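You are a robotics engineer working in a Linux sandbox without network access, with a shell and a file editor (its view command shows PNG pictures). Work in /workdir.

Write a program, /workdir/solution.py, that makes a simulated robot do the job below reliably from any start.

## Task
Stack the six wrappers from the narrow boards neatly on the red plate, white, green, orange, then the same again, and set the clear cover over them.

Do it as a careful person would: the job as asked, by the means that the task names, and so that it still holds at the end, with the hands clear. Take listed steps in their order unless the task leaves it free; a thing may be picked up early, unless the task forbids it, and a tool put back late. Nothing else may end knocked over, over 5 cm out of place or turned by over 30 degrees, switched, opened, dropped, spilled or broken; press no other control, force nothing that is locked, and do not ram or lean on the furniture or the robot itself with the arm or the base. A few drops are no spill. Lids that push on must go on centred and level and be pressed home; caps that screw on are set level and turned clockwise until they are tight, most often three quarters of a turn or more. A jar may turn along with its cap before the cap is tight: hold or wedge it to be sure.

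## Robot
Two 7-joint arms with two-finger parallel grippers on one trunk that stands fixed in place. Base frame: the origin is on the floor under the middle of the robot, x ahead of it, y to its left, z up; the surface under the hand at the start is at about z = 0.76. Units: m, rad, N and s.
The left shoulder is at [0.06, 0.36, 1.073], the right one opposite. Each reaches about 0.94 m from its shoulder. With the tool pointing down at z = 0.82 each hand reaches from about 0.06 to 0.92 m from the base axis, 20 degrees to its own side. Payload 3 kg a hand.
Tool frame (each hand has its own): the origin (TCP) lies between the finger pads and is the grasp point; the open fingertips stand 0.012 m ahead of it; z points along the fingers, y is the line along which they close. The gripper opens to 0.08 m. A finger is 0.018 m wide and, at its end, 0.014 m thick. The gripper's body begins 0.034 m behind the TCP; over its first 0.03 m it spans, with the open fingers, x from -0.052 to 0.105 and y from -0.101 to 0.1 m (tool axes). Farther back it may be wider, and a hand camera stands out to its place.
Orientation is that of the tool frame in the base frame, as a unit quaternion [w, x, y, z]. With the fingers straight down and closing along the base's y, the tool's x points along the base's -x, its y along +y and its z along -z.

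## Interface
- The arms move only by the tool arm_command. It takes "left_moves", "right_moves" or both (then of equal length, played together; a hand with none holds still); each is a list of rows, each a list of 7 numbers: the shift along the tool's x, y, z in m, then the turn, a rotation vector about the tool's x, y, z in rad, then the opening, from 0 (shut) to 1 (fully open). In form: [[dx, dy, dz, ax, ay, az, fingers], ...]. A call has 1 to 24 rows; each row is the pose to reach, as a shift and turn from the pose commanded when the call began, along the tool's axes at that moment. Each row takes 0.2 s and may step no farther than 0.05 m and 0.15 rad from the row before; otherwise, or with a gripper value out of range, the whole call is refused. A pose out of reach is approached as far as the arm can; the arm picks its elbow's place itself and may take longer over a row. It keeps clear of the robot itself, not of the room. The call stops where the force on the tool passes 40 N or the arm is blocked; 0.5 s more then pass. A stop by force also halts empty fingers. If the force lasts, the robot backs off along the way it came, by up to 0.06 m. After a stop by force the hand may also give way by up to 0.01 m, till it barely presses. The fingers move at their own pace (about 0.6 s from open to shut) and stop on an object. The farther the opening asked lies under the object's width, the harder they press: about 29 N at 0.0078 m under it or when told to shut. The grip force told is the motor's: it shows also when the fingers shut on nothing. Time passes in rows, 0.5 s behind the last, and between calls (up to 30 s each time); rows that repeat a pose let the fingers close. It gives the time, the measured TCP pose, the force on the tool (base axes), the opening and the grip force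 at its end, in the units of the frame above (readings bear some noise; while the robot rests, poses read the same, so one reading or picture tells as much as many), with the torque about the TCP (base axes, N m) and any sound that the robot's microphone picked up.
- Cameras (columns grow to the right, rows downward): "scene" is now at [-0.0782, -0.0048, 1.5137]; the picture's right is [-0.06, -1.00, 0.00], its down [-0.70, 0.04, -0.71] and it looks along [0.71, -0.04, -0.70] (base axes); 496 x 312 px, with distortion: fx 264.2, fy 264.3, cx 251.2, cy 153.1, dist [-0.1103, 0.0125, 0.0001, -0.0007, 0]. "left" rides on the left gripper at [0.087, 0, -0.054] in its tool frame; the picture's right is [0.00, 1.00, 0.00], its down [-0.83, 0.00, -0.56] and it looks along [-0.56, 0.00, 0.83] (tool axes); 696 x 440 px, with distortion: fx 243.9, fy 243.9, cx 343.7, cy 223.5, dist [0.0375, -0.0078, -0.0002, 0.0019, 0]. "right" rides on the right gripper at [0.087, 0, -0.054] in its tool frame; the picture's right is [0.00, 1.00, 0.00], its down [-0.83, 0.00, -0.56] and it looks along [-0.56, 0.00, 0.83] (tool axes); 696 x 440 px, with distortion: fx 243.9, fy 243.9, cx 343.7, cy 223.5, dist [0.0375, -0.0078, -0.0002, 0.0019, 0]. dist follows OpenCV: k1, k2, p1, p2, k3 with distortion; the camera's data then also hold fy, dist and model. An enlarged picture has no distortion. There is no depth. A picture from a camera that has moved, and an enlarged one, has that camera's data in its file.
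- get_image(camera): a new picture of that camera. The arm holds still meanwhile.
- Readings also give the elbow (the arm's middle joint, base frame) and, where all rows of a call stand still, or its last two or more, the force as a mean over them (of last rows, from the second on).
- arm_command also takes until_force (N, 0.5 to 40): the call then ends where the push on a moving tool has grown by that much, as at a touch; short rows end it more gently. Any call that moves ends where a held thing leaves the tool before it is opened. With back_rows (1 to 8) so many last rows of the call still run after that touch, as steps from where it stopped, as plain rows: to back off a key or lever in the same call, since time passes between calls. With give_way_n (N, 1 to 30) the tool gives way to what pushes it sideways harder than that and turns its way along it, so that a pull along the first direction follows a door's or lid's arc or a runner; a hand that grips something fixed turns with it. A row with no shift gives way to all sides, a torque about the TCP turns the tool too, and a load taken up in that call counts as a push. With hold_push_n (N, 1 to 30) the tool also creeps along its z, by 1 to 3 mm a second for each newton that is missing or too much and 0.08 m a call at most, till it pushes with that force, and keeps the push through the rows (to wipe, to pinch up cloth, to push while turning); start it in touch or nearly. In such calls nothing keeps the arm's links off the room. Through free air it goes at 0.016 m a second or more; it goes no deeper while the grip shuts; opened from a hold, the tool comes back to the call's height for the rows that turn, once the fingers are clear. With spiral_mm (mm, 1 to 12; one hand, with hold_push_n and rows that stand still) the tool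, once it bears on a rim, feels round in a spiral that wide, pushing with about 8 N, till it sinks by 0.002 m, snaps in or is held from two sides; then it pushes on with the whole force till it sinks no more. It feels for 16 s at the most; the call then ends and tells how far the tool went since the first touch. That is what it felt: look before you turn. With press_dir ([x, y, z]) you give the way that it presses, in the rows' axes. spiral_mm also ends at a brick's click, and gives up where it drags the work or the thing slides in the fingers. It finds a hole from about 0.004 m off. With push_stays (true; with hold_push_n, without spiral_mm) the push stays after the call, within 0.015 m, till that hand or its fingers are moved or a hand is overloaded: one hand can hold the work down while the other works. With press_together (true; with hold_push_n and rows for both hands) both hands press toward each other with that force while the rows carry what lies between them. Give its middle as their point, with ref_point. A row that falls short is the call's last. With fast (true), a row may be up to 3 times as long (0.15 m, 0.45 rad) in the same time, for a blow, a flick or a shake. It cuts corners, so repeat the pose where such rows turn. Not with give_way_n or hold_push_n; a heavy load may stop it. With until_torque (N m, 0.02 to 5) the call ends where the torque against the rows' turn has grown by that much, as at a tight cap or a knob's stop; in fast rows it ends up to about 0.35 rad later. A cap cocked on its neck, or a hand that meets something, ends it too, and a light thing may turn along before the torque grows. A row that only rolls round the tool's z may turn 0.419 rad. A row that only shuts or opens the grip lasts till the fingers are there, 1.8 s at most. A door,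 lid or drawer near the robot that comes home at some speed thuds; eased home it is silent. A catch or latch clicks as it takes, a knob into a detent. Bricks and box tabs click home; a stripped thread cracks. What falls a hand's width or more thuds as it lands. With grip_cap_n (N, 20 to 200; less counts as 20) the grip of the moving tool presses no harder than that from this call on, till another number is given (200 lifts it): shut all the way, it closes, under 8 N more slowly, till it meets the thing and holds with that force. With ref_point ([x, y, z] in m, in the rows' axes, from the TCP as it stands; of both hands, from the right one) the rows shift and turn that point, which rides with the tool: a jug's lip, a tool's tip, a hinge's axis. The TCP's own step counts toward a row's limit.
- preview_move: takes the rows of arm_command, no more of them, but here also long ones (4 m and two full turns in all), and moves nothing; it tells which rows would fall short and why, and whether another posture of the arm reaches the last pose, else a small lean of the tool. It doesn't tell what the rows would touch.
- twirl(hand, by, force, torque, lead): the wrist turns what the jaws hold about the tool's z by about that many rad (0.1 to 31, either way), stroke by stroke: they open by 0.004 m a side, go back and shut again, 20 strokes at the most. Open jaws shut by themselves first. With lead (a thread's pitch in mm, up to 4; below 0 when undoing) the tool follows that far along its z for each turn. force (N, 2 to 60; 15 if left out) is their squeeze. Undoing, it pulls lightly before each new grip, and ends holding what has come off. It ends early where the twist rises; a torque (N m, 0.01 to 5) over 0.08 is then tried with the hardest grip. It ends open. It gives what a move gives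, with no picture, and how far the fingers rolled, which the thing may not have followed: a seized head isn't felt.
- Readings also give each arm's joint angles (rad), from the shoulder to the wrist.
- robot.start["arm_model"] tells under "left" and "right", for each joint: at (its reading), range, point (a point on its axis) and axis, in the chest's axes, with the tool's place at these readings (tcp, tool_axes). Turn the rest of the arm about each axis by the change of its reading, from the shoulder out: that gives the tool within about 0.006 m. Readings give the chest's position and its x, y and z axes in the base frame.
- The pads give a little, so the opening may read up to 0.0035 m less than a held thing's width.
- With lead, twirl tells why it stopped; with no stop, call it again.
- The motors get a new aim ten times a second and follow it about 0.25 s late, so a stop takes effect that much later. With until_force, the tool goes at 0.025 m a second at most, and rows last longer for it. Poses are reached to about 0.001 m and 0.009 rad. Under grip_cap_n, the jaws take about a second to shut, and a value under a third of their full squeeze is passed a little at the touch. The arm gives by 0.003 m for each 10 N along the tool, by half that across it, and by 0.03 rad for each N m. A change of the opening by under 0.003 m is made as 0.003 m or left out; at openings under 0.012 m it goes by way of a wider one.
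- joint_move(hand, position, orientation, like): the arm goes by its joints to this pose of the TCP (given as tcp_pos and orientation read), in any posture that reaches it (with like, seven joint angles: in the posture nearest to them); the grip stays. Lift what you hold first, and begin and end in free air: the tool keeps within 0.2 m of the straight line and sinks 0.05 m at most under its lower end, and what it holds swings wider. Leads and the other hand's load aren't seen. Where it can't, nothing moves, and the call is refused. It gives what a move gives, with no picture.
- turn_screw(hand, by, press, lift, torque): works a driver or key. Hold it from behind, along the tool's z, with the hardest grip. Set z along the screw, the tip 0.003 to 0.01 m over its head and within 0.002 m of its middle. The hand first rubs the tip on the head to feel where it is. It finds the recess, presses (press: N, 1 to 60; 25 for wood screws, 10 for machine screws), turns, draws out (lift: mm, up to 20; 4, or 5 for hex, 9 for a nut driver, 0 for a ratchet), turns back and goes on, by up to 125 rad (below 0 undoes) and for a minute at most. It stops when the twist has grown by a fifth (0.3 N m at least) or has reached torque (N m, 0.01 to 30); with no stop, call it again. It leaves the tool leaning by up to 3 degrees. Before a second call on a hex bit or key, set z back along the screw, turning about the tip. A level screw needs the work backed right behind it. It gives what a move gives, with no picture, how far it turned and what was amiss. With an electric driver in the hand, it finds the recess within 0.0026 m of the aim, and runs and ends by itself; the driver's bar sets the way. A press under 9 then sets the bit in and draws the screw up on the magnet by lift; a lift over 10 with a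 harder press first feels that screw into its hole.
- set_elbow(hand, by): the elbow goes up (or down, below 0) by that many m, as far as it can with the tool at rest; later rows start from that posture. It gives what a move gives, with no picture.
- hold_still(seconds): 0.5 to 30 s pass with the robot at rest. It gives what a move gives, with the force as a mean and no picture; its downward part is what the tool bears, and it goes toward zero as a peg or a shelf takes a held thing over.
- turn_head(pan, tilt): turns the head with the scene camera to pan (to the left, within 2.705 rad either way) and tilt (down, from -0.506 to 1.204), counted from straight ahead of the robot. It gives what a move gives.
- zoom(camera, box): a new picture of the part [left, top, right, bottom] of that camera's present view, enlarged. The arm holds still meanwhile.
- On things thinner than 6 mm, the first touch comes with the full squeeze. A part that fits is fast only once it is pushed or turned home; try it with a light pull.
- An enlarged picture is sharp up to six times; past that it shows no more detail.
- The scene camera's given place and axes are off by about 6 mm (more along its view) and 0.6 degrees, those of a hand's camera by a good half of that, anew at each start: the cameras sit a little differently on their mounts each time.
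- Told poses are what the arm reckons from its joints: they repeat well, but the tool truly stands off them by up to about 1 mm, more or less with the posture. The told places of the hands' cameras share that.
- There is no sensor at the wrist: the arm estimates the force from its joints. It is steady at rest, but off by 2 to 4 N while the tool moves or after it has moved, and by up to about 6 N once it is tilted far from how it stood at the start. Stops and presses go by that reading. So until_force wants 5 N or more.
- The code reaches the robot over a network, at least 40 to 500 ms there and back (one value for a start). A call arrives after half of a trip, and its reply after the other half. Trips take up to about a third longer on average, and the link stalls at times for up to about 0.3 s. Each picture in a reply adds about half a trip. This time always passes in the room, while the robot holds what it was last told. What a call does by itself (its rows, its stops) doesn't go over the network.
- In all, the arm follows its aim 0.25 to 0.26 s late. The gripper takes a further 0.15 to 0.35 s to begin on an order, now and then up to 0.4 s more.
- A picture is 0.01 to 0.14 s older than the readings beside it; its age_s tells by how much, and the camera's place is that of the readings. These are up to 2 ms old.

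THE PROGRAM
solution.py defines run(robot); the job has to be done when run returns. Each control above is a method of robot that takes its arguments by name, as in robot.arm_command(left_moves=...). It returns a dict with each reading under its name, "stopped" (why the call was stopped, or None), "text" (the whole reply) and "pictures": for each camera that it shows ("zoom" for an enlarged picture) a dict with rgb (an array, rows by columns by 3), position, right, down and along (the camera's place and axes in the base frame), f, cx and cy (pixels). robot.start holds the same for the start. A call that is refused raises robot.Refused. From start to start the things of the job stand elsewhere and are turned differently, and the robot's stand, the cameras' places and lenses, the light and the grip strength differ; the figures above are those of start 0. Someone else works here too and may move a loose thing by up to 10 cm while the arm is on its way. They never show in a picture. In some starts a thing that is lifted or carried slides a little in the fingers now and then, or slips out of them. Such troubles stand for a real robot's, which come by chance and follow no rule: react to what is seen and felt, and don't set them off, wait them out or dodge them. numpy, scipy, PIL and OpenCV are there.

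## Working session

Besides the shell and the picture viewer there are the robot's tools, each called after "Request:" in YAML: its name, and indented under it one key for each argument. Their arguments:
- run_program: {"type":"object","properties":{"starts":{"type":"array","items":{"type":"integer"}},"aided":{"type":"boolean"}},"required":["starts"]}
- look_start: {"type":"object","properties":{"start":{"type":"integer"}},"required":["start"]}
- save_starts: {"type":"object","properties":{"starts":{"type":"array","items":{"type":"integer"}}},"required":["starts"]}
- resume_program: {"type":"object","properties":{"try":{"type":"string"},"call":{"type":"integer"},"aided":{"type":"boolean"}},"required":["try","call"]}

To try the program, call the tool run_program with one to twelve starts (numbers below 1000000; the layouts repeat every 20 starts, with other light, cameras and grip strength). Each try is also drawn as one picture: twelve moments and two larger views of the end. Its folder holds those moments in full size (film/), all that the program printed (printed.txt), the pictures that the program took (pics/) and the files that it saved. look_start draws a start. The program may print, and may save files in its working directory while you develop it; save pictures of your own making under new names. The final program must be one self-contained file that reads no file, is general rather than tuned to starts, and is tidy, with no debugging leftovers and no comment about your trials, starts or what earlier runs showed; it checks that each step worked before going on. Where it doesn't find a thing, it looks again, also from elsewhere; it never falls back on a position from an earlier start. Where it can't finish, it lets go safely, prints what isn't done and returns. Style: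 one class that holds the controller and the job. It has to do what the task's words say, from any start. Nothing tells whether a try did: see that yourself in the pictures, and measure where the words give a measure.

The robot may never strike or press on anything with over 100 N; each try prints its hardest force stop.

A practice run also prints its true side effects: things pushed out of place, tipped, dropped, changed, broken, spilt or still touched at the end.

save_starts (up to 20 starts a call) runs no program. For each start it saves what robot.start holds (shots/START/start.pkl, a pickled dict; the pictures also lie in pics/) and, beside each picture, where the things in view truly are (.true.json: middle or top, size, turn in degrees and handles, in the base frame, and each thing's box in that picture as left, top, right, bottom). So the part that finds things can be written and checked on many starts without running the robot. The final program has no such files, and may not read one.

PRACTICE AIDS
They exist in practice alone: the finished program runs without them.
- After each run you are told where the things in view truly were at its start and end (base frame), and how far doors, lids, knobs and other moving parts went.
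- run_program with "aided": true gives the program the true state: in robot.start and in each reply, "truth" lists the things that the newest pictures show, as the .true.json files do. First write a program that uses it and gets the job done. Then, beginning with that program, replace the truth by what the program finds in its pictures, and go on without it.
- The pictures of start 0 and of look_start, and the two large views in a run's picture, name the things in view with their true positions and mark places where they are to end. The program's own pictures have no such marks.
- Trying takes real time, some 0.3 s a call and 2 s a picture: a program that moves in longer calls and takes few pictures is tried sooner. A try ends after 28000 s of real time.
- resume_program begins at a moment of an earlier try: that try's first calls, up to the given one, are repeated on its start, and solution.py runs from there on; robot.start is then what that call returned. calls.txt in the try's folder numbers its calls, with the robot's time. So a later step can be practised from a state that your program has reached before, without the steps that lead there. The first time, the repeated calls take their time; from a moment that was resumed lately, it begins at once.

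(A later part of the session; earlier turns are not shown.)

```bash
cd /workdir && wc -l main.py && sed -n 1,380p main.py
```

```text
728 main.py
"""Stack six dough wrappers on the red plate and set the clear cover over them.

A wrapper is taken by the edge that overhangs its board, carried hanging, and
rolled down onto the stack from its far edge. Wrappers cling to each other and
keep a crease, so they are never dragged on the stack or pinched from above.

An arm's pose is [x, y, z, yaw, lean_x, lean_y, opening]: the TCP, the turn
about the vertical, the way and angle by which the fingers lean from straight
down, and the gap between them.
"""
from types import SimpleNamespace

import cv2
import numpy as np
from scipy.optimize import least_squares
from scipy.spatial.transform import Rotation

ORDER = ("white", "green", "orange") * 2

# The things, in metres.
TABLE = 0.76
BOARD_TOP, BOARD_WIDTH = TABLE + 0.02, 0.07
PLATE_FLOOR, PLATE_RIM, PLATE_RADIUS = TABLE + 0.008, TABLE + 0.019, 0.101
WRAPPER_RADIUS, WRAPPER_THICKNESS = 0.04, 0.0014
COVER_RADIUS, KNOB_RADIUS, KNOB_TOP = 0.057, 0.012, TABLE + 0.056
COVER_RISE = 0.009  # how much higher the cover stands on the plate than on the table

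# The robot.
UP = np.array([0.0, 0.0, 1.0])
SIDE = {"left": 1, "right": -1}
SHOULDER = {hand: np.array([0.06, 0.36 * side, 1.073]) for hand, side in SIDE.items()}
CAMERA = np.array([0.087, 0.0, -0.054])
FULL_OPENING, FINGERTIP = 0.08, 0.012

# The way of working.
GRIP_LEAN, GRIP_OPENING = np.radians(32), 0.03
KNOB_LEAN, KNOB_OPENING = np.radians(42), 0.06
CARRY_HEIGHT, SWING_HEIGHT = TABLE + 0.135, TABLE + 0.22
POSTURE = np.array([-1.0, 0.9, 1.1, 2.1, -1.3, 0.9, 0.9])  # reaching straight ahead, the elbow outward
# Fingertip while a wrapper is rolled down: behind its far edge, above its bed, lean in degrees.
ROLL = ((0.0005, 0.077, 32), (0.008, 0.069, 32), (0.0205, 0.060, 32), (0.0335, 0.051, 31),
        (0.045, 0.041, 29), (0.054, 0.030, 27), (0.061, 0.021, 24), (0.066, 0.012, 22))


class WrapperJob:
    """Controls both arms and does the job; a step that cannot be done raises RuntimeError."""

    def __init__(self, robot):
        self.robot = robot
        self.reading = robot.start
        self.pose = {hand: np.r_[np.zeros(6), robot.start[hand + "_finger_gap"]] for hand in SIDE}
        self.pose = {hand: self.measured(hand) for hand in SIDE}
        self.mount = {camera: np.zeros(6) for camera in (*SIDE, "scene")}
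        self.wrappers = []
        self.failed_grips = []
        self.plate = self.knob = self.stack = self.taken = None
        self.stacked = 0

    # ------------------------------------------------------------------ geometry

    @staticmethod
    def unit(angle):
        return np.stack([np.cos(angle), np.sin(angle), np.zeros_like(angle)], -1)

    @staticmethod
    def at(point, height):
        return np.array([point[0], point[1], height])

    @staticmethod
    def apart(a, b):
        return np.hypot(a[0] - b[0], a[1] - b[1])

    @staticmethod
    def bearing(hand, point):
        return np.arctan2(point[1] - SHOULDER[hand][1], point[0] - SHOULDER[hand][0])

    @staticmethod
    def axes(pose):
        turn = Rotation.from_rotvec([pose[5], -pose[4], 0]) * Rotation.from_rotvec(pose[3] * UP)
        return turn.as_matrix() @ np.diag([-1.0, 1.0, -1.0])

    @staticmethod
    def shifted(pose, shift=0.0, opening=None):
        return np.r_[pose[:3] + shift, pose[3:6], pose[6] if opening is None else opening]

    def raised(self, pose, height):
        return self.shifted(pose, max(height - pose[2], 0) * UP)

    def leaning(self, point, heading, turn, lean, opening, anchor=(0, 0, 0)):
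        """The pose that leans towards heading and has its anchor (tool axes) at the point."""
        pose = np.r_[point, heading + turn, lean * self.unit(heading)[:2], opening]
        return self.shifted(pose, -self.axes(pose) @ anchor)

    def edge_pose(self, hand, tip, heading, lean, opening):
        """One finger above the other, the inner tip of the lower one at tip."""
        anchor = (0, -SIDE[hand] * opening / 2, FINGERTIP)
        return self.leaning(tip, heading, -SIDE[hand] * np.pi / 2, lean, opening, anchor)

    def knob_pose(self, hand, point, opening, anchor=(0, 0, 0.003)):
        """Fingers side by side, the camera on top; by default the middle of the pads at the point."""
        heading = self.bearing(hand, point)
        return self.leaning(point, heading, -SIDE[hand] * np.pi, KNOB_LEAN, opening, anchor)

    def stretch(self, hand, pose):
        """The distance from shoulder to wrist that the pose needs; the arm spans 0.72 m."""
        along = self.axes(pose)[:, 2]
        span = pose[:3] - 0.207 * along - SHOULDER[hand]
        return np.hypot(span @ along, np.linalg.norm(np.cross(span, along)) - 0.088)

    # -------------------------------------------------------------------- motion

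    def measured(self, hand):
        """The measured pose, with the commanded opening."""
        turn = Rotation.from_quat(np.roll(self.reading[hand + "_orientation"], -1)).as_matrix()
        along = turn[:, 2]
        lean = along[:2] / np.sinc(np.arccos(min(1.0, -along[2])) / np.pi)
        camera_side = Rotation.from_rotvec([-lean[1], lean[0], 0]).apply(turn[:, 0])
        yaw, known = np.arctan2(-camera_side[1], -camera_side[0]), self.pose[hand]
        yaw += 2 * np.pi * np.round((known[3] - yaw) / (2 * np.pi))
        return np.r_[self.reading[hand + "_tcp_pos"], yaw, lean, known[6]]

    def gap(self, hand):
        return self.reading[hand + "_finger_gap"]

    def arrived(self, hand):
        error = self.measured(hand) - self.pose[hand]
        close = np.linalg.norm(error[:3]) < 0.004 and np.linalg.norm(error[3:6]) < 0.03
        return close and not self.reading["stopped"]

    def rows(self, hand, poses):
        start = self.pose[hand]
        back = self.axes(start).T
        return [[*(back @ (pose[:3] - start[:3])).tolist(),
                 *Rotation.from_matrix(back @ self.axes(pose)).as_rotvec().tolist(),
                 float(np.clip(pose[6] / FULL_OPENING, 0, 1))] for pose in poses]

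    def move(self, hand, *way, step=0.04, ease=False, **options):
        """Go through the poses; tells whether the last one was reached."""
        poses, last = [], self.pose[hand]
        for pose in way:
            change = pose - last
            turn = abs(change[3]) + np.hypot(*change[4:6])
            count = max(np.linalg.norm(change[:3]) / step, turn / 0.13, 1)
            share = np.linspace(0, 1, int(np.ceil(count * (1.5 if ease else 1))) + 1)[1:]
            poses += [last + change * s for s in (share ** 2 * (3 - 2 * share) if ease else share)]
            last = pose
        for first in range(0, len(poses), 24):
            part = poses[first:first + 24]
            options[hand + "_moves"] = self.rows(hand, part)
            self.reading = self.robot.arm_command(**options)
            self.pose[hand] = part[-1]
            if not self.arrived(hand):
                self.pose[hand] = self.measured(hand)
                return False
        return True

    def set_fingers(self, hand, opening):
        self.move(hand, *[self.shifted(self.pose[hand], opening=opening)] * 4)

    def swing(self, hand, goal):
        """Go by the joints to a roomy pose high over the goal; this brings the elbow back outward."""
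        bearing, too_near = self.bearing(hand, goal), max(0.54 - self.apart(goal, SHOULDER[hand]), 0)
        goal = self.shifted(self.raised(goal, SWING_HEIGHT), too_near * self.unit(bearing), self.pose[hand][6])
        orientation = np.roll(Rotation.from_matrix(self.axes(goal)).as_quat(), 1)
        like = POSTURE + SIDE[hand] * np.array([-bearing, 0, 0, 0, 0, 0, goal[3] - bearing])
        self.move(hand, self.raised(self.pose[hand], SWING_HEIGHT))
        try:
            self.reading = self.robot.joint_move(hand=hand, position=goal[:3].tolist(),
                                                 orientation=orientation.tolist(), like=like.tolist())
        except self.robot.Refused as why:
            self.debug("refused", None, why)
            return
        self.pose[hand] = goal
        if not self.arrived(hand):
            self.pose[hand] = self.measured(hand)

    def travel(self, hand, goal):
        """Bring an empty hand to a pose in free air, rising first and sinking last."""
        for attempt in range(3):
            if attempt or self.apart(self.pose[hand], goal) > 0.15:
                self.swing(hand, goal)
            height = max(self.pose[hand][2], goal[2], TABLE + 0.11)
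            if self.move(hand, self.raised(self.pose[hand], height), self.raised(goal, height), goal, goal):
                return
        raise RuntimeError(f"the {hand} arm does not get to {np.round(goal[:3], 2)}")

    def park(self, hand):
        place = np.array([0.58, 0.58 * SIDE[hand], 1.02])
        goal = self.leaning(place, 0.0, -SIDE[hand] * 1.2, 0.0, FULL_OPENING)
        if np.linalg.norm(self.pose[hand] - goal) > 0.02:
            self.travel(hand, goal)

    def make_room_for(self, hand):
        self.park("left" if hand == "right" else "right")

    # -------------------------------------------------------------------- vision

    def look(self, camera):
        picture = self.robot.get_image(camera=camera)["pictures"][camera]
        return self.view_of(picture, camera)

    def view_of(self, picture, camera):
        """A picture with its colour cast taken out, the fingers blanked and the camera's true place."""
        rgb = cv2.GaussianBlur(picture["rgb"].astype(np.float32) + 4, (0, 0), 0.6)
        level = rgb.mean(2)
        tint = rgb / level[..., None]
        grey = (np.ptp(tint, axis=2) < 0.3) & (level > 40) & (level < 200)
        if grey.any():
            rgb /= np.median(tint[grey], 0)
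        frame = np.stack([picture["right"], picture["down"], picture["along"]], 1)
        mount = self.mount[camera]
        view = SimpleNamespace(picture=picture, rgb=rgb, origin=picture["position"] + frame @ mount[:3],
                               frame=frame @ Rotation.from_rotvec(mount[3:]).as_matrix())
        if camera in SIDE:
            pose, hidden = self.measured(camera), np.zeros(level.shape, np.uint8)
            sections = ((0.015, -0.003, 0.017), (-0.008, -0.003, 0.019), (-0.04, 0.008, 0.036))
            for side in (1, -1):
                rings = [[(x, side * (self.gap(camera) / 2 + y), z) for x in (-0.013, 0.013) for y in span]
                         for z, *span in sections]
                for corners in (rings[0] + rings[1], rings[1] + rings[2]):
                    pixels = self.project(view, pose[:3] + np.array(corners) @ self.axes(pose).T)
                    cv2.fillConvexPoly(hidden, cv2.convexHull(pixels.astype(np.int32)), 1)
            rgb[hidden > 0] = np.nan
        return view

    @staticmethod
    def project(view, points):
        picture, local = view.picture, (points - view.origin) @ view.frame
        k1, k2, p1, p2, k3 = picture["dist"]
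        x, y = (local[..., axis] / np.maximum(local[..., 2], 1e-3) for axis in (0, 1))
        r2 = x * x + y * y
        gain = 1 + r2 * (k1 + r2 * (k2 + r2 * k3))
        column = picture["cx"] + picture["f"] * (x * gain + 2 * p1 * x * y + p2 * (r2 + 2 * x * x))
        row = picture["cy"] + picture["fy"] * (y * gain + 2 * p2 * x * y + p1 * (r2 + 2 * y * y))
        return np.where((r2 < 5)[..., None], np.stack([column, row], -1), -9).astype(np.float32)

    def colours(self, view, points):
        """Log ratios red/green and green/blue, and the brightness, at the points; NaN where unseen."""
        rgb = cv2.remap(view.rgb, self.project(view, points), None, cv2.INTER_LINEAR,
                        borderValue=(np.nan,) * 3)
        return np.stack([np.log(rgb[..., 0] / rgb[..., 1]), np.log(rgb[..., 1] / rgb[..., 2]),
                         rgb.max(-1)], -1)

    @staticmethod
    def likeness(colours, name):
        """Above zero where the colour is the named one, below zero where it is not."""
        red, yellow, bright = np.moveaxis(colours, -1, 0)
        return np.min({
            "white": (0.17 - np.hypot(red - 0.01, yellow - 0.04), (bright - 70) / 400),
            "green": (-red - 0.12, yellow - 0.3),
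            "orange": (yellow - 0.46, red - 0.05, 0.7 - red),
            "brown": (red - 0.13, 0.55 - red, yellow - 0.1, 0.46 - yellow),
            "red": (red - yellow - 0.5, 0.35 - yellow),
            "blue": (-red - yellow - 0.5, (bright - 40) / 100),
        }[name], 0)

    def top_view(self, view, centre, half, cell=0.002):
        """A level grid of points round the centre, and their colours."""
        ticks = np.arange(-half, half, cell)
        points = centre + np.stack(np.broadcast_arrays(ticks[:, None], ticks, 0.0), -1)
        return points, self.colours(view, points)

    def spots(self, view, name, centre, half, inner, outer, least):
        """Places, best first, that have the colour between the inner radii and lack it between the outer."""
        cell = 0.002 if half < 0.3 else 0.003
        points, colours = self.top_view(view, centre, half + outer[1], cell)
        votes = np.nan_to_num(np.sign(self.likeness(colours, name))).astype(np.float32)
        reach = int(outer[1] / cell)
        radius = cell * np.hypot(*np.mgrid[-reach:reach + 1, -reach:reach + 1])
        rings = [(radius >= low) & (radius <= high) for low, high in (inner, outer)]
        score = cv2.filter2D(votes, -1, (rings[0] / rings[0].sum() - rings[1] / rings[1].sum()) / 2)
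        sight = view.origin - points
        score[np.linalg.norm(sight, axis=-1) > 3 * sight[..., 2]] = 0  # too flat a view to place things
        found = []
        while score.max() > least and len(found) < 12:
            found.append(points[np.unravel_index(score.argmax(), score.shape)])
            score[np.linalg.norm(points - found[-1], axis=-1) < outer[1]] = 0
        return found

    def outline(self, view, centre, radii, margin, angles=np.radians(np.arange(0, 360, 4))):
        """Where rays about the centre first leave the region with a margin above zero; and the colours beyond."""
        rays = self.unit(angles)
        colours = self.colours(view, centre + radii[:, None] * rays[:, None])
        values = margin(colours)
        entered = np.maximum.accumulate(values > 0, axis=1)
        first = (entered & ~(values > 0)).argmax(1)
        beyond = colours[np.arange(len(rays)), np.minimum(first + 6, len(radii) - 1)]
        keep = np.flatnonzero((first > 0) & np.isfinite(beyond[:, 0]))
        last_in, first_out = values[keep, first[keep] - 1], values[keep, first[keep]]
        reach = radii[first[keep]] + (radii[1] - radii[0]) * first_out / (last_in - first_out)
        good = np.isfinite(reach)
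        return (centre + reach[:, None] * rays[keep])[good], beyond[keep][good]

    @staticmethod
    def fit_round(points, centre, radius, least, slack=0.01, squarish=False):
        """The circle or rounded square near the given one that at least so many points lie on, or None."""
        def misfit(x):
            dx, dy = (points[:, :2] - x[:2]).T
            angle = 4 * np.arctan2(dy, dx)
            bulge = x[3] * np.cos(angle) + x[4] * np.sin(angle) if squarish else 0
            return np.r_[np.hypot(dx, dy) - x[2] - bulge, (x[2] - radius) * 0.001 / slack]

        if len(points) < least:
            return None
        x = np.r_[centre[:2], radius, np.zeros(2 * squarish)]
        tolerance = 0.003 if squarish else 0.0015
        for scale in (3 * tolerance, tolerance / 2):
            x = least_squares(misfit, x, loss="cauchy", f_scale=scale, x_scale=0.001).x
        support = np.sum(abs(misfit(x)[:-1]) < tolerance)
        if support < least or abs(x[2] / radius - 1) > 0.25:
            return None
        return SimpleNamespace(centre=np.r_[x[:2], centre[2]], radius=x[2], support=support)

    def wrapper_outline(self, view, colour, centre, **where):
        radii = np.arange(0.015, 0.062, 0.0005)
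        return self.outline(view, centre, radii, lambda seen: self.likeness(seen, colour), **where)

    def find_wrappers(self, view, colour, near, half):
        """The wrappers of that colour that lie on a board, with the way into the board and their overhang."""
        found, near = [], self.at(near, BOARD_TOP + WRAPPER_THICKNESS / 2)
        for spot in self.spots(view, colour, near, half, (0, 0.034), (0.046, 0.054), 0.4):
            points, beyond = self.wrapper_outline(view, colour, spot)
            wrapper = self.fit_round(points[self.likeness(beyond, "brown") > 0], spot, WRAPPER_RADIUS, 28)
            if wrapper is None or abs(wrapper.radius - WRAPPER_RADIUS) > 0.005:
                continue
            points, colours = self.top_view(view, wrapper.centre, 0.16)
            wood = points[self.likeness(colours, "brown") > 0] - wrapper.centre
            headings = np.radians(np.arange(-70, 71))
            offsets = np.arange(0.015, 0.08, 0.001)
            depths = np.sort(self.unit(headings) @ wood.T, axis=1)
            counts = np.array([np.searchsorted(depth, offsets) for depth in depths])
            far_edge = 2 * counts[:, 4:-4] - counts[:, :-8] - counts[:, 8:]
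            heading, offset = np.unravel_index(far_edge.argmax(), far_edge.shape)
            wrapper.colour, wrapper.heading = colour, headings[heading]
            wrapper.overhang = wrapper.radius + offsets[offset + 4] - BOARD_WIDTH
            found.append(wrapper)
        return found

    def find_plate(self, view, near, half):
        radii = np.arange(0.14, 0.07, -0.0005)
        for centre in self.spots(view, "red", self.at(near, PLATE_RIM), half, (0.06, 0.09), (0.112, 0.13), 0.3):
            for _ in range(2):
                points, _ = self.outline(view, centre, radii, lambda seen: -self.likeness(seen, "red"))
                plate = self.fit_round(points, centre, PLATE_RADIUS, 25, slack=0.001, squarish=True)
                if plate is None:
                    break
                centre = plate.centre
            else:
                return centre
        return None

    def find_stack(self, view, near):
        centre = self.at(near, PLATE_FLOOR + self.stacked * WRAPPER_THICKNESS / 2)
        radii = np.arange(0.015, 0.07, 0.0005)
        points, _ = self.outline(view, centre, radii, lambda seen: -self.likeness(seen, "red"))
        stack = self.fit_round(points, centre, WRAPPER_RADIUS + 0.001, 35)
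        return stack and stack.centre

    def find_knob(self, view, near, half):
        found = self.spots(view, "blue", self.at(near, KNOB_TOP - 0.008), half, (0, 0.008), (0.028, 0.036), 0.5)
        return self.at(found[0], KNOB_TOP) if found else None

    def measure_knob(self, view, near):
        """The middle of the knob's top, seen from straight above; its size tells its height."""
        points, _ = self.outline(view, near, np.arange(0.001, 0.025, 0.0003),
                                 lambda seen: self.likeness(seen, "blue"))
        top = self.fit_round(points, near, KNOB_RADIUS, 45)
        return top and view.origin + (top.centre - view.origin) * KNOB_RADIUS / top.radius

    def vantage_views(self):
        """Views of the work area from ever more places."""
        for hand in SIDE:
            self.park(hand)
        yield from (self.look(camera) for camera in ("scene", *SIDE))
        for ahead, turn in ((0.5, 0.0), (0.65, -1.0), (0.42, -0.5)):
            for hand, across in (("left", 0.15), ("right", -0.2), ("right", -0.5)):
                self.make_room_for(hand)
                place = np.array([ahead, across, 1.05])
                self.travel(hand, self.leaning(place, 0.0, turn * SIDE[hand], 0.0, FULL_OPENING))
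                yield self.look(hand)
```

```bash
cd /workdir && sed -n 380,800p main.py
```

```text
                yield self.look(hand)

    def survey(self):
        """Find the plate, the cover and the wrappers that are still to be stacked."""
        middle, wanted = np.array([0.65, -0.2, TABLE]), ORDER[self.stacked:]
        self.wrappers, plate, knob = [], None, None
        for view in self.vantage_views():
            plate = self.find_plate(view, middle, 0.5) if plate is None else plate
            knob = self.find_knob(view, middle, 0.6) if knob is None else knob
            for colour in set(wanted):
                self.wrappers += [new for new in self.find_wrappers(view, colour, middle, 0.7)
                                  if all(self.apart(new.centre, old.centre) > 0.05 for old in self.wrappers)]
            seen = [wrapper.colour for wrapper in self.wrappers]
            if plate is not None and knob is not None and all(seen.count(c) >= wanted.count(c) for c in wanted):
                break
        if plate is None:
            raise RuntimeError("the red plate is not to be seen")
        self.note_plate(plate)
        self.knob = knob

    def note_plate(self, plate):
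        """Keep the plate's place up to date; the stack goes where the plate goes."""
        if plate is None:
            return
        if self.stack is not None and self.apart(plate, self.plate) > 0.008:
            self.stack = self.stack + plate - self.plate
        self.plate = plate

    def sight_plate(self, view):
        """Measure the plate and the stack on it anew; tells whether the plate is in the view."""
        plate = self.find_plate(view, self.plate, 0.15)
        if plate is None:
            return False
        self.note_plate(plate)
        stack = self.find_stack(view, self.stack) if self.stacked else plate
        self.stack = self.stack if stack is None else stack
        return True

    def calibrate(self, hand):
        """Find how the hand's camera sits on its mount, from several views of the same wrappers."""
        marks = sorted(self.wrappers, key=lambda wrapper: -SIDE[hand] * wrapper.centre[1])[:3]
        middle = np.mean([mark.centre for mark in marks], 0)
        heading, sights = self.bearing(hand, middle), []
        self.make_room_for(hand)
        # Turn and lean of the hand, and how far the camera stands behind and above the wrappers.
        for turn, lean, behind, above in ((0.3, 0.0, 0.07, 0.16), (-0.7, 0.0, 0.09, 0.26),
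                                          (-1.6, 0.5, 0.08, 0.18), (-2.7, 0.5, 0.04, 0.22)):
            turn *= SIDE[hand]
            eye = middle - behind * self.unit(heading + turn) + above * UP
            self.travel(hand, self.leaning(eye, heading, turn, lean, FULL_OPENING, CAMERA))
            view = self.look(hand)
            for index, mark in enumerate(marks):
                for seen in self.find_wrappers(view, mark.colour, mark.centre, 0.02):
                    sights.append((index, view.origin, view.frame, (seen.centre - view.origin) @ view.frame))

        def misfit(x):
            turn, errors = Rotation.from_rotvec(x[3:6]).as_matrix(), [x[:3] / 0.004, x[3:6] / 0.006]
            for index, origin, frame, ray in sights:
                origin, ray = origin + frame @ x[:3], frame @ turn @ ray
                hit = origin + ray * (middle[2] - origin[2]) / ray[2]
                errors.append((hit[:2] - x[6 + 2 * index:8 + 2 * index]) / 0.0005)
            return np.concatenate(errors)

        start = np.r_[np.zeros(6), np.ravel([mark.centre[:2] for mark in marks])]
        fit = least_squares(misfit, start, loss="soft_l1", f_scale=2.0, x_scale=0.001)
        if len(sights) < 7 or np.percentile(abs(fit.fun[6:]), 85) > 3:
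            return False
        self.mount[hand] += fit.x[:6]
        return True

    # ------------------------------------------------------------------ wrappers

    def bed(self):
        """The middle of the surface that the next wrapper is to lie on."""
        return self.at(self.plate if self.stack is None else self.stack,
                       PLATE_FLOOR + self.stacked * WRAPPER_THICKNESS)

    def grip_pose(self, hand, wrapper, heading, under, height):
        """The open hand with its lower fingertip so far under the wrapper's edge."""
        tip = wrapper.centre + (under - wrapper.radius) * self.unit(heading)
        return self.edge_pose(hand, self.at(tip, height), heading, GRIP_LEAN, GRIP_OPENING)

    def roll_poses(self, hand, bed, heading):
        return [self.edge_pose(hand, bed + (WRAPPER_RADIUS - behind) * self.unit(heading) + above * UP,
                               heading, np.radians(lean), 0.0) for behind, above, lean in ROLL]

    def plan_grip(self, wrapper):
        """The cost, hand and heading of the best grip: both places in reach, free table under the hand."""
        options, bed = [], self.bed()
        obstacles = [(self.plate, 0.115)] + [(self.knob, COVER_RADIUS)] * (self.knob is not None)
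        for hand in SIDE:
            at_plate = self.stretch(hand, self.roll_poses(hand, bed, self.bearing(hand, bed))[0])
            for slant in (0.0, 0.2, -0.2, 0.35, -0.35):
                heading = wrapper.heading + slant
                at_board = self.stretch(hand, self.grip_pose(hand, wrapper, heading, 0.0, BOARD_TOP))
                room = min(self.apart(wrapper.centre - behind * self.unit(heading), place) - radius
                           for behind in (0.11, 0.15) for place, radius in obstacles)
                failures = sum(other == hand and self.apart(place, wrapper.centre) < 0.02
                               and abs(way - heading) < 0.1 for other, place, way in self.failed_grips)
                cost = (max(at_board, at_plate, 0.62) + 0.05 * abs(slant) + 0.02 * at_board
                        + 3 * max(0.04 - room, 0) + 0.03 * failures)
                options.append((cost, hand, heading))
        return min(options)

    def hover_over(self, colour):
        """Bring the best hand over a wrapper of that colour until it sees it where it expects it."""
        for _ in range(6):
            choices = [wrapper for wrapper in self.wrappers if wrapper.colour == colour]
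            if not choices:
                break
            known = min(choices, key=self.plan_grip)
            _, hand, heading = self.plan_grip(known)
            self.make_room_for(hand)
            self.travel(hand, self.grip_pose(hand, known, heading, -0.006, TABLE + 0.11))
            view = self.look(hand)
            found = self.find_wrappers(view, colour, known.centre, 0.13)
            if not found:
                self.survey()
                continue
            seen = min(found, key=lambda wrapper: self.apart(wrapper.centre, known.centre))
            self.wrappers = [seen if wrapper is known else wrapper for wrapper in self.wrappers]
            _, best, new_heading = self.plan_grip(seen)
            if best == hand and self.apart(seen.centre, known.centre) < 0.02 and abs(new_heading - heading) < 0.25:
                return seen, hand, new_heading
        raise RuntimeError(f"no {colour} wrapper is to be seen on the boards")

    def holds_wrapper(self, hand):
        return self.pose[hand][6] == 0 and 0.0004 < self.gap(hand) < 0.008

    def grip_edge(self, hand, wrapper, heading):
        """Slip a finger under the overhang, raise the edge, pinch it and peel the wrapper off."""
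        inward, low = self.unit(heading), BOARD_TOP - 0.0095
        depth = min(0.006, wrapper.overhang - 0.005)
        beside, under = (self.grip_pose(hand, wrapper, heading, way, low) for way in (-0.006, depth))
        edge_up = self.shifted(under, 0.001 * inward + 0.008 * UP)
        if not (self.move(hand, self.shifted(beside, 0.03 * UP), step=0.025)
                and self.move(hand, beside, beside, under, edge_up, step=0.005, until_force=12)):
            self.move(hand, self.shifted(self.pose[hand], 0.005 * (UP - 2 * inward)))
            return False
        self.move(hand, *[self.shifted(edge_up, -0.004 * share * inward, GRIP_OPENING * (1 - share))
                          for share in (0.25, 0.5, 0.75, 1, 1, 1, 1)])
        if self.holds_wrapper(hand):
            way = ((0.006, 0.025), (0.02, 0.06), (0.025, CARRY_HEIGHT - BOARD_TOP))
            self.move(hand, *[self.shifted(self.pose[hand], on * inward + up * UP) for on, up in way], step=0.015)
        return self.holds_wrapper(hand)

    def take_wrapper(self, colour):
        for _ in range(6):
            self.taken, hand, heading = self.hover_over(colour)
            if self.grip_edge(hand, self.taken, heading):
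                self.wrappers = [wrapper for wrapper in self.wrappers if wrapper is not self.taken]
                return hand
            self.failed_grips.append((hand, self.taken.centre, heading))
            self.set_fingers(hand, GRIP_OPENING)
        raise RuntimeError(f"the {colour} wrapper does not stay in the fingers")

    def find_bed(self, hand):
        """Carry the wrapper over the plate and look for the place to lay it; None if it is lost."""
        for higher in (0.0, 0.0, 0.05, 0.12, 0.2):
            bed = self.bed()
            heading = self.bearing(hand, bed)
            over = self.raised(self.roll_poses(hand, bed, heading)[0], CARRY_HEIGHT + higher)
            self.move(hand, self.shifted(over, -0.02 * self.unit(heading)), ease=True)
            if not self.holds_wrapper(hand):
                return None
            if self.sight_plate(self.look(hand)) and self.apart(self.bed(), bed) < 0.025:
                return self.bed()
        raise RuntimeError("the red plate is not to be seen")

    def lay_wrapper(self, hand):
        """Roll the wrapper down; while it is off the middle, peel it up again and aim anew."""
        aim = np.zeros(3)
        for tolerance in (0.004, 0.004, 0.005, 0.006, 0.008, 0.01):
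            bed = self.find_bed(hand)
            if bed is None:
                return False
            heading = self.bearing(hand, bed)
            way = self.roll_poses(hand, bed + aim, heading)
            rolled = self.move(hand, way[0], way[0], step=0.015) and self.move(hand, *way[1:], step=0.008)
            if not self.holds_wrapper(hand):
                return False
            view, top = self.look(hand), bed + WRAPPER_THICKNESS / 2 * UP
            far_side = heading + np.radians(np.arange(-70, 71, 2))
            points, _ = self.wrapper_outline(view, self.taken.colour, top, angles=far_side)
            lying = self.fit_round(points, top, WRAPPER_RADIUS, 20, slack=1e-5)
            plate = self.find_plate(view, self.plate, 0.15)
            self.debug("held", view, lying, bed, heading, aim, plate)
            if rolled and (plate is None or self.apart(plate, self.plate) < 0.012):
                error = self.at(lying.centre - bed, 0.0) if lying else 0.009 * self.unit(heading)
                if np.linalg.norm(error) < tolerance:
                    self.release_wrapper(hand, heading)
                    return True
                aim = aim - 0.7 * error * bool(lying)
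            back = [pose for pose in way[::-1] if pose[2] > self.pose[hand][2] + 0.002]
            self.move(hand, *back, self.shifted(way[0], 0.02 * UP), step=0.008)
        raise RuntimeError(f"the {self.taken.colour} wrapper does not come to lie on the middle of the stack")

    def release_wrapper(self, hand, heading):
        """Open and draw the lower finger out from under the edge."""
        pose, onward = self.shifted(self.pose[hand], opening=0.02), self.unit(heading)
        way = ((0, 0), (0, 0), (0, 0), (-0.004, 0.003), (-0.008, 0.01), (-0.008, 0.04), (0.03, 0.1))
        self.move(hand, *[self.shifted(pose, on * onward + up * UP) for on, up in way])

    def lies_on_stack(self, hand, colour):
        """Whether a wrapper of that colour covers the whole middle of the stack."""
        for _ in range(3):
            view = self.look(hand)
            top = self.bed() + WRAPPER_THICKNESS * UP
            ring = top + np.array([0.026, 0.03])[:, None, None] * self.unit(np.radians(np.arange(0, 360, 4)))
            share = np.mean(self.likeness(self.colours(view, ring), colour) > 0)
            self.debug("laid", view, share, top, colour)
            if share > 0.85:
                return True
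            self.note_plate(self.find_plate(view, self.plate, 0.15))
            self.move(hand, self.shifted(self.pose[hand], 0.03 * UP))
        return False

    def stack_wrapper(self, colour):
        hand = self.take_wrapper(colour)
        if not self.lay_wrapper(hand):
            raise RuntimeError(f"the {colour} wrapper slipped out of the fingers")
        if not self.lies_on_stack(hand, colour):
            raise RuntimeError(f"the {colour} wrapper does not lie neatly on the stack")
        self.stacked += 1

    # --------------------------------------------------------------------- cover

    def debug(self, *what):
        pass

    def hover_over_knob(self, hand):
        """Bring the camera straight over the knob and measure it; False if it is not there."""
        for above in (0.17, 0.135, 0.135, 0.135):
            self.travel(hand, self.knob_pose(hand, self.knob + above * UP, KNOB_OPENING, CAMERA))
            view = self.look(hand)
            spot = self.find_knob(view, self.knob, 0.14)
            if spot is None:
                return False
            knob = self.measure_knob(view, self.at(spot, self.knob[2]))
            self.debug("knob", view, spot, knob)
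            steady = knob is not None and self.apart(knob, self.knob) < 0.006
            self.knob = knob if steady else spot
            if steady and above < 0.15:
                return True
        return False

    def holds_cover(self, hand):
        return self.pose[hand][6] == 0 and abs(self.gap(hand) - 2 * KNOB_RADIUS) < 0.005

    def cover_hand(self):
        places = (self.knob, self.at(self.stack, KNOB_TOP))
        return min(SIDE, key=lambda hand: max(self.stretch(hand, self.knob_pose(hand, place, 0.0))
                                              for place in places))

    def take_cover(self, hand):
        grip = self.knob_pose(hand, self.knob - 0.008 * UP, KNOB_OPENING)
        if not (self.move(hand, self.shifted(grip, 0.025 * UP), step=0.02)
                and self.move(hand, grip, step=0.005, until_force=12)):
            return False
        self.set_fingers(hand, 0.0)
        if self.holds_cover(hand):
            self.move(hand, self.knob_pose(hand, self.at(self.knob, KNOB_TOP + 0.035), 0.0), step=0.015)
        return self.holds_cover(hand)

    def lower_cover(self, hand, knob):
        """Carry the cover until its knob is over the given place, lower it to a touch and open."""
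        seat = self.knob_pose(hand, knob - 0.008 * UP, 0.0)
        self.move(hand, self.shifted(seat, 0.034 * UP), ease=True)
        self.move(hand, self.shifted(seat, 0.02 * UP), step=0.015, until_force=12)
        if self.holds_cover(hand):
            self.move(hand, self.shifted(seat, -0.006 * UP), step=0.003, until_force=6)
        self.set_fingers(hand, KNOB_OPENING)

    def set_cover(self, hand):
        """Carry the cover over the stack, making sure that the plate has stayed, and put it down."""
        for _ in range(3):
            goal = self.stack
            self.move(hand, self.knob_pose(hand, self.at(goal, KNOB_TOP + 0.035), 0.0), ease=True)
            if not self.holds_cover(hand):
                break
            view = self.look(hand)
            self.note_plate(self.find_plate(view, self.plate, 0.15))
            self.debug("cover over", view, self.plate)
            if self.apart(self.stack, goal) < 0.002:
                self.lower_cover(hand, self.at(self.stack, KNOB_TOP + COVER_RISE))
                break
        if not self.holds_cover(hand):
            self.knob = self.at(self.pose[hand], KNOB_TOP + COVER_RISE)

    def cover_stack(self):
        """Take the cover and set it down, until it is seen to stand over the stack."""
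        for _ in range(7):
            if self.knob is None:
                break
            hand = self.cover_hand()
            self.make_room_for(hand)
            if not self.hover_over_knob(hand):
                self.survey()
                continue
            if self.apart(self.knob, self.stack) < 0.006:
                return
            if hand == self.cover_hand() and self.take_cover(hand):
                self.set_cover(hand)
            self.let_go(hand)
        raise RuntimeError("the cover does not come to stand over the stack")

    # ----------------------------------------------------------------------- job

    def work(self):
        self.survey()
        for hand in SIDE:
            for _ in range(3):
                if not self.wrappers or self.calibrate(hand):
                    break
                self.survey()
        for colour in ORDER:
            self.stack_wrapper(colour)
        hand = min(SIDE, key=lambda hand: self.apart(self.pose[hand], self.stack))
        self.sight_plate(self.look(hand))
        self.cover_stack()

    def let_go(self, hand):
        """Put down whatever the hand still holds where it was taken from, and open."""
        if self.holds_cover(hand):
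            self.lower_cover(hand, self.knob)
        elif self.holds_wrapper(hand):
            way = self.roll_poses(hand, self.taken.centre, self.taken.heading)
            self.move(hand, *[self.raised(pose, CARRY_HEIGHT) for pose in (self.pose[hand], way[0])], step=0.015)
            self.move(hand, *way, step=0.008, until_force=12)
            self.release_wrapper(hand, self.taken.heading)
        elif self.pose[hand][6] == 0:
            self.set_fingers(hand, KNOB_OPENING)

    def run(self):
        try:
            self.work()
            print("Done: six wrappers are stacked on the plate under the cover.")
        except (RuntimeError, self.robot.Refused) as trouble:
            print(f"Not done: {trouble}. {self.stacked} of {len(ORDER)} wrappers are stacked.")
        for hand in SIDE:
            try:
                self.let_go(hand)
                self.park(hand)
            except (RuntimeError, self.robot.Refused) as trouble:
                print(f"The {hand} arm is not parked: {trouble}.")


def run(robot):
    WrapperJob(robot).run()
```

```bash
cd /workdir && cat dev/hook.py dev/mk.sh dev/summ.py dev/off.py; ls runs | tail -30
```

```text
# ---- dev hook ----
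import sys, pickle, time, traceback
np.set_printoptions(precision=1, suppress=True, linewidth=200)
def mm(v):
    return None if v is None else np.round(1000*np.array(v,float),1)
class Proxy:
    def __init__(s, robot):
        s.r=robot; s.start=robot.start; s.Refused=robot.Refused; s.T={}; s.truth=robot.start.get('truth'); s.n=0; s.t=0; s.last=robot.start; s.npic=0
    def __getattr__(s, name):
        f=getattr(s.r,name)
        def g(**kw):
            r=f(**kw); s.n+=1
            if r.get('truth'): s.truth=r['truth']
            if 'time' in r: s.t=r['time']
            if 'left_tcp_pos' in r: s.last=r
            if r.get('stopped'): log('   STOP',name,r['stopped'])
            for l in r['text'].split('\n'):
                if any(w in l for w in ('leant','sound','heard','short','slip')) and name!='preview_move': log('   TEXT',l[:200])
            if name=='get_image':
                c=kw['camera']; p=r['pictures'][c]; s.npic=s.n
                pickle.dump(dict(pic={k:v for k,v in p.items() if k!='rgb'},cam=c,truth=r.get('truth'),
                  read={k:v for k,v in s.last.items() if k not in('pictures','truth','text')},
                  state={k:v for k,v in vars(JOB[0]).items() if k not in ('robot','reading')}),open(f'c{s.n:03d}.pkl','wb'))
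                cv2.imwrite(f'c{s.n:03d}.png',p['rgb'][:,:,::-1].copy())
            return r
        return g
JOB=[None]
def log(*a):
    P=JOB[0].robot if JOB[0] else None
    print(f'[{P.n:3d} {P.t:5.0f}]' if P else '',*a,flush=True)
class Dev(WrapperJob):
    def true(s,name,near=None):
        T=[t for t in (s.robot.truth or []) if t['name']==name]
        if not T: return None
        return np.array(min(T,key=lambda t:0 if near is None else np.linalg.norm(np.array(t['centre'])-near))['centre'])
    def err(s,name,p):
        if p is None: return 'none'
        t=s.true(name,p)
        return f'{mm(p)}' if t is None else f'err {mm(p-t)}'
    def move(s,hand,*way,**kw):
        ok=super().move(hand,*way,**kw)
        if not ok: log('   move short',hand,mm(s.pose[hand]-way[-1]),np.round(s.reading[hand+'_joint angles'],2).tolist())
        return ok
    def swing(s,hand,goal):
        t=s.robot.t; super().swing(hand,goal)
        log('   swing',hand[0],np.round(goal[:3],2).tolist(),'%.1fs'%(s.robot.t-t),np.round(s.reading[hand+'_joint angles'],1).tolist())
    def survey(s):
        super().survey()
        log('survey',[(w.colour[0],s.err(w.colour+' wrapper',w.centre)) for w in s.wrappers],'plate',s.err('red plate',s.plate),'knob',s.err('clear cover',s.knob))
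    def calibrate(s,hand):
        ok=super().calibrate(hand); log('calib',hand,ok,mm(s.mount[hand])); return ok
    def hover_over(s,colour):
        w,hand,heading=super().hover_over(colour)
        log('hover',colour,hand,s.err(colour+' wrapper',w.centre),'r',mm(w.radius),'over',mm(w.overhang),'head %.0f slant %.2f'%(np.degrees(w.heading),heading-w.heading),'sup',w.support)
        return w,hand,heading
    def take_wrapper(s,colour):
        r=super().take_wrapper(colour); log('taken gap',mm(s.gap(r))); return r
    def find_bed(s,hand):
        b=super().find_bed(hand); log('bed',mm(b),'plate',s.err('red plate',s.plate),'gap',mm(s.gap(hand))); return b
    def debug(s,tag,view,*a):
        if tag=='held':
            lying,bed,heading,aim,plate=a; e=s.unit(heading)
            log('held','none' if lying is None else 'al %.1f sd %.1f sup %d'%(1000*(lying.centre-bed)@e,1000*(lying.centre-bed)@np.cross(UP,e),lying.support),'aim',mm(aim),'plate',None if plate is None else mm(plate-s.plate))
            s.e=e
        elif tag=='laid':
            share,top,col=a; e=s.e; lying=s.fit_round(s.wrapper_outline(view,col,top)[0],top,0.04,30)
            if share<0.97: log('share',round(share,2))
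            log('laid','none' if lying is None else 'al %.1f sd %.1f r %.1f sup %d'%(1000*(lying.centre-top)@e,1000*(lying.centre-top)@np.cross(UP,e),1000*lying.radius,lying.support))
            if s.robot.truth:
                P=s.true('red plate'); W=sorted([t for t in s.robot.truth if 'wrapper' in t['name'] and s.apart(t['centre'],P)<0.1],key=lambda t:t['centre'][2])
                log('   true stack',' '.join('%s%s'%(t['name'][0],mm(np.array(t['centre'])-P)[:2]) for t in W),'bed',mm(top-P)[:2])
        elif tag=='knob':
            log('knob spot',s.err('clear cover',a[0]),'measured',s.err('clear cover',a[1]),mm(a[1]))
        else:
            log(tag,*[mm(x) if isinstance(x,np.ndarray) else x for x in a])
def run(robot):
    out=sys.stdout; sys.stdout=open('log.txt','w')
    try:
        j=Dev(Proxy(robot)); JOB[0]=j
        j.run(); log('end')
    except Exception:
        traceback.print_exc(file=sys.stdout)
    finally:
        sys.stdout.flush(); sys.stdout=out
#!/bin/bash
cat /workdir/main.py /workdir/dev/hook.py > /workdir/solution.py && python -m py_compile /workdir/solution.py && echo ok
import sys,re,glob,numpy as np
for pat in sys.argv[1:]:
  for run in sorted(glob.glob('/workdir/runs/'+pat),key=lambda r:(r.split('/')[-1][:3],int(r.split('start')[-1]))):
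    L=open(run+'/log.txt').read().split('\n'); out=[]; odd=[]; g0=None; last=''
    for l in L:
        b=l.split('] ',1)[-1].strip(); n=l[1:4].strip()
        if b.startswith('hover'): out.append('| '+b.split()[1][0]+b.split()[2][0].upper())
        elif b.startswith('taken'): g0=float(b.split()[-1])
        elif b.startswith('bed'):
            g=float(b.split('gap')[1])
            if abs(g-g0)>0.25: out.append(f'gap{g0}>{g}'); g0=g
        elif b.startswith('held'): w=b.split(); out.append('none' if w[1]=='none' else f'({float(w[2]):.0f},{float(w[4]):.0f})')
        elif b.startswith('laid'): w=b.split(); out.append('=none' if w[1]=='none' else f'={float(w[2]):.0f},{float(w[4]):.0f}')
        elif b.startswith('true stack'): last=re.sub(r'\. *',' ',b[11:]).replace(' ]',']').replace('[ ','[').split('bed')[0]
        elif b.startswith('calib'):
            if 'False' in b: odd.append(n+':'+b[:20])
        elif b.startswith('survey'): odd.append(f'{n}:survey{b.count("(")}')
        elif b.startswith('knob'): odd.append(n+':knob'+('?' if 'none' in b else ''))
        elif b.startswith('STOP') and 'as much as was asked' in b: odd.append(n+':touch')
        elif b.startswith('move short') and odd and odd[-1]==n+':touch': pass
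        elif b.startswith(('swing','cover over')) or not b: pass
        elif b.startswith('Done'): odd.append('DONE')
        elif b=='end': odd.append(l[5:10].strip()+'s')
        else: odd.append('\n      '+l[:210]+'\n     ')
    print(run.split('/')[-1],' '.join(out)); print('   ',last,' '.join(odd))
import sys,pickle,cv2,numpy as np
sys.path[:0]=['/workdir','/workdir/dev']
import main
from main import *
class R: pass
def load(f):
    """job and view for runs/xx/cNNN"""
    d=pickle.load(open(f+'.pkl','rb')); r=R(); r.start=d['read']; J=WrapperJob(r); vars(J).update(d['state'])
    pic=dict(d['pic'],rgb=cv2.imread(f+'.png')[:,:,::-1].copy())
    return J,J.view_of(pic,d['cam']),d
def topimg(J,v,centre,half=0.07,cell=0.0004):
    t=np.arange(half,-half,-cell); P=centre+np.stack(np.broadcast_arrays(t[:,None],t,0.0),-1)
    im=cv2.remap(v.picture['rgb'],J.project(v,P),None,cv2.INTER_LINEAR)[:,:,::-1].copy()
    px=lambda p:(int(round((half-(p[1]-centre[1]))/cell)),int(round((half-(p[0]-centre[0]))/cell)))
    return im,px
008_start14
008_start19
009_start0
010_start0
011_start0
012_start0
012_start1
013_start1
014_start2
014_start3
015_start4
015_start5
015_start6
015_start7
015_start8
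015_start9
016_start1
017_start4
018_start10
018_start11
018_start12
018_start4
018_start9
019_start13
019_start14
019_start15
019_start16
019_start17
019_start18
019_start19
```

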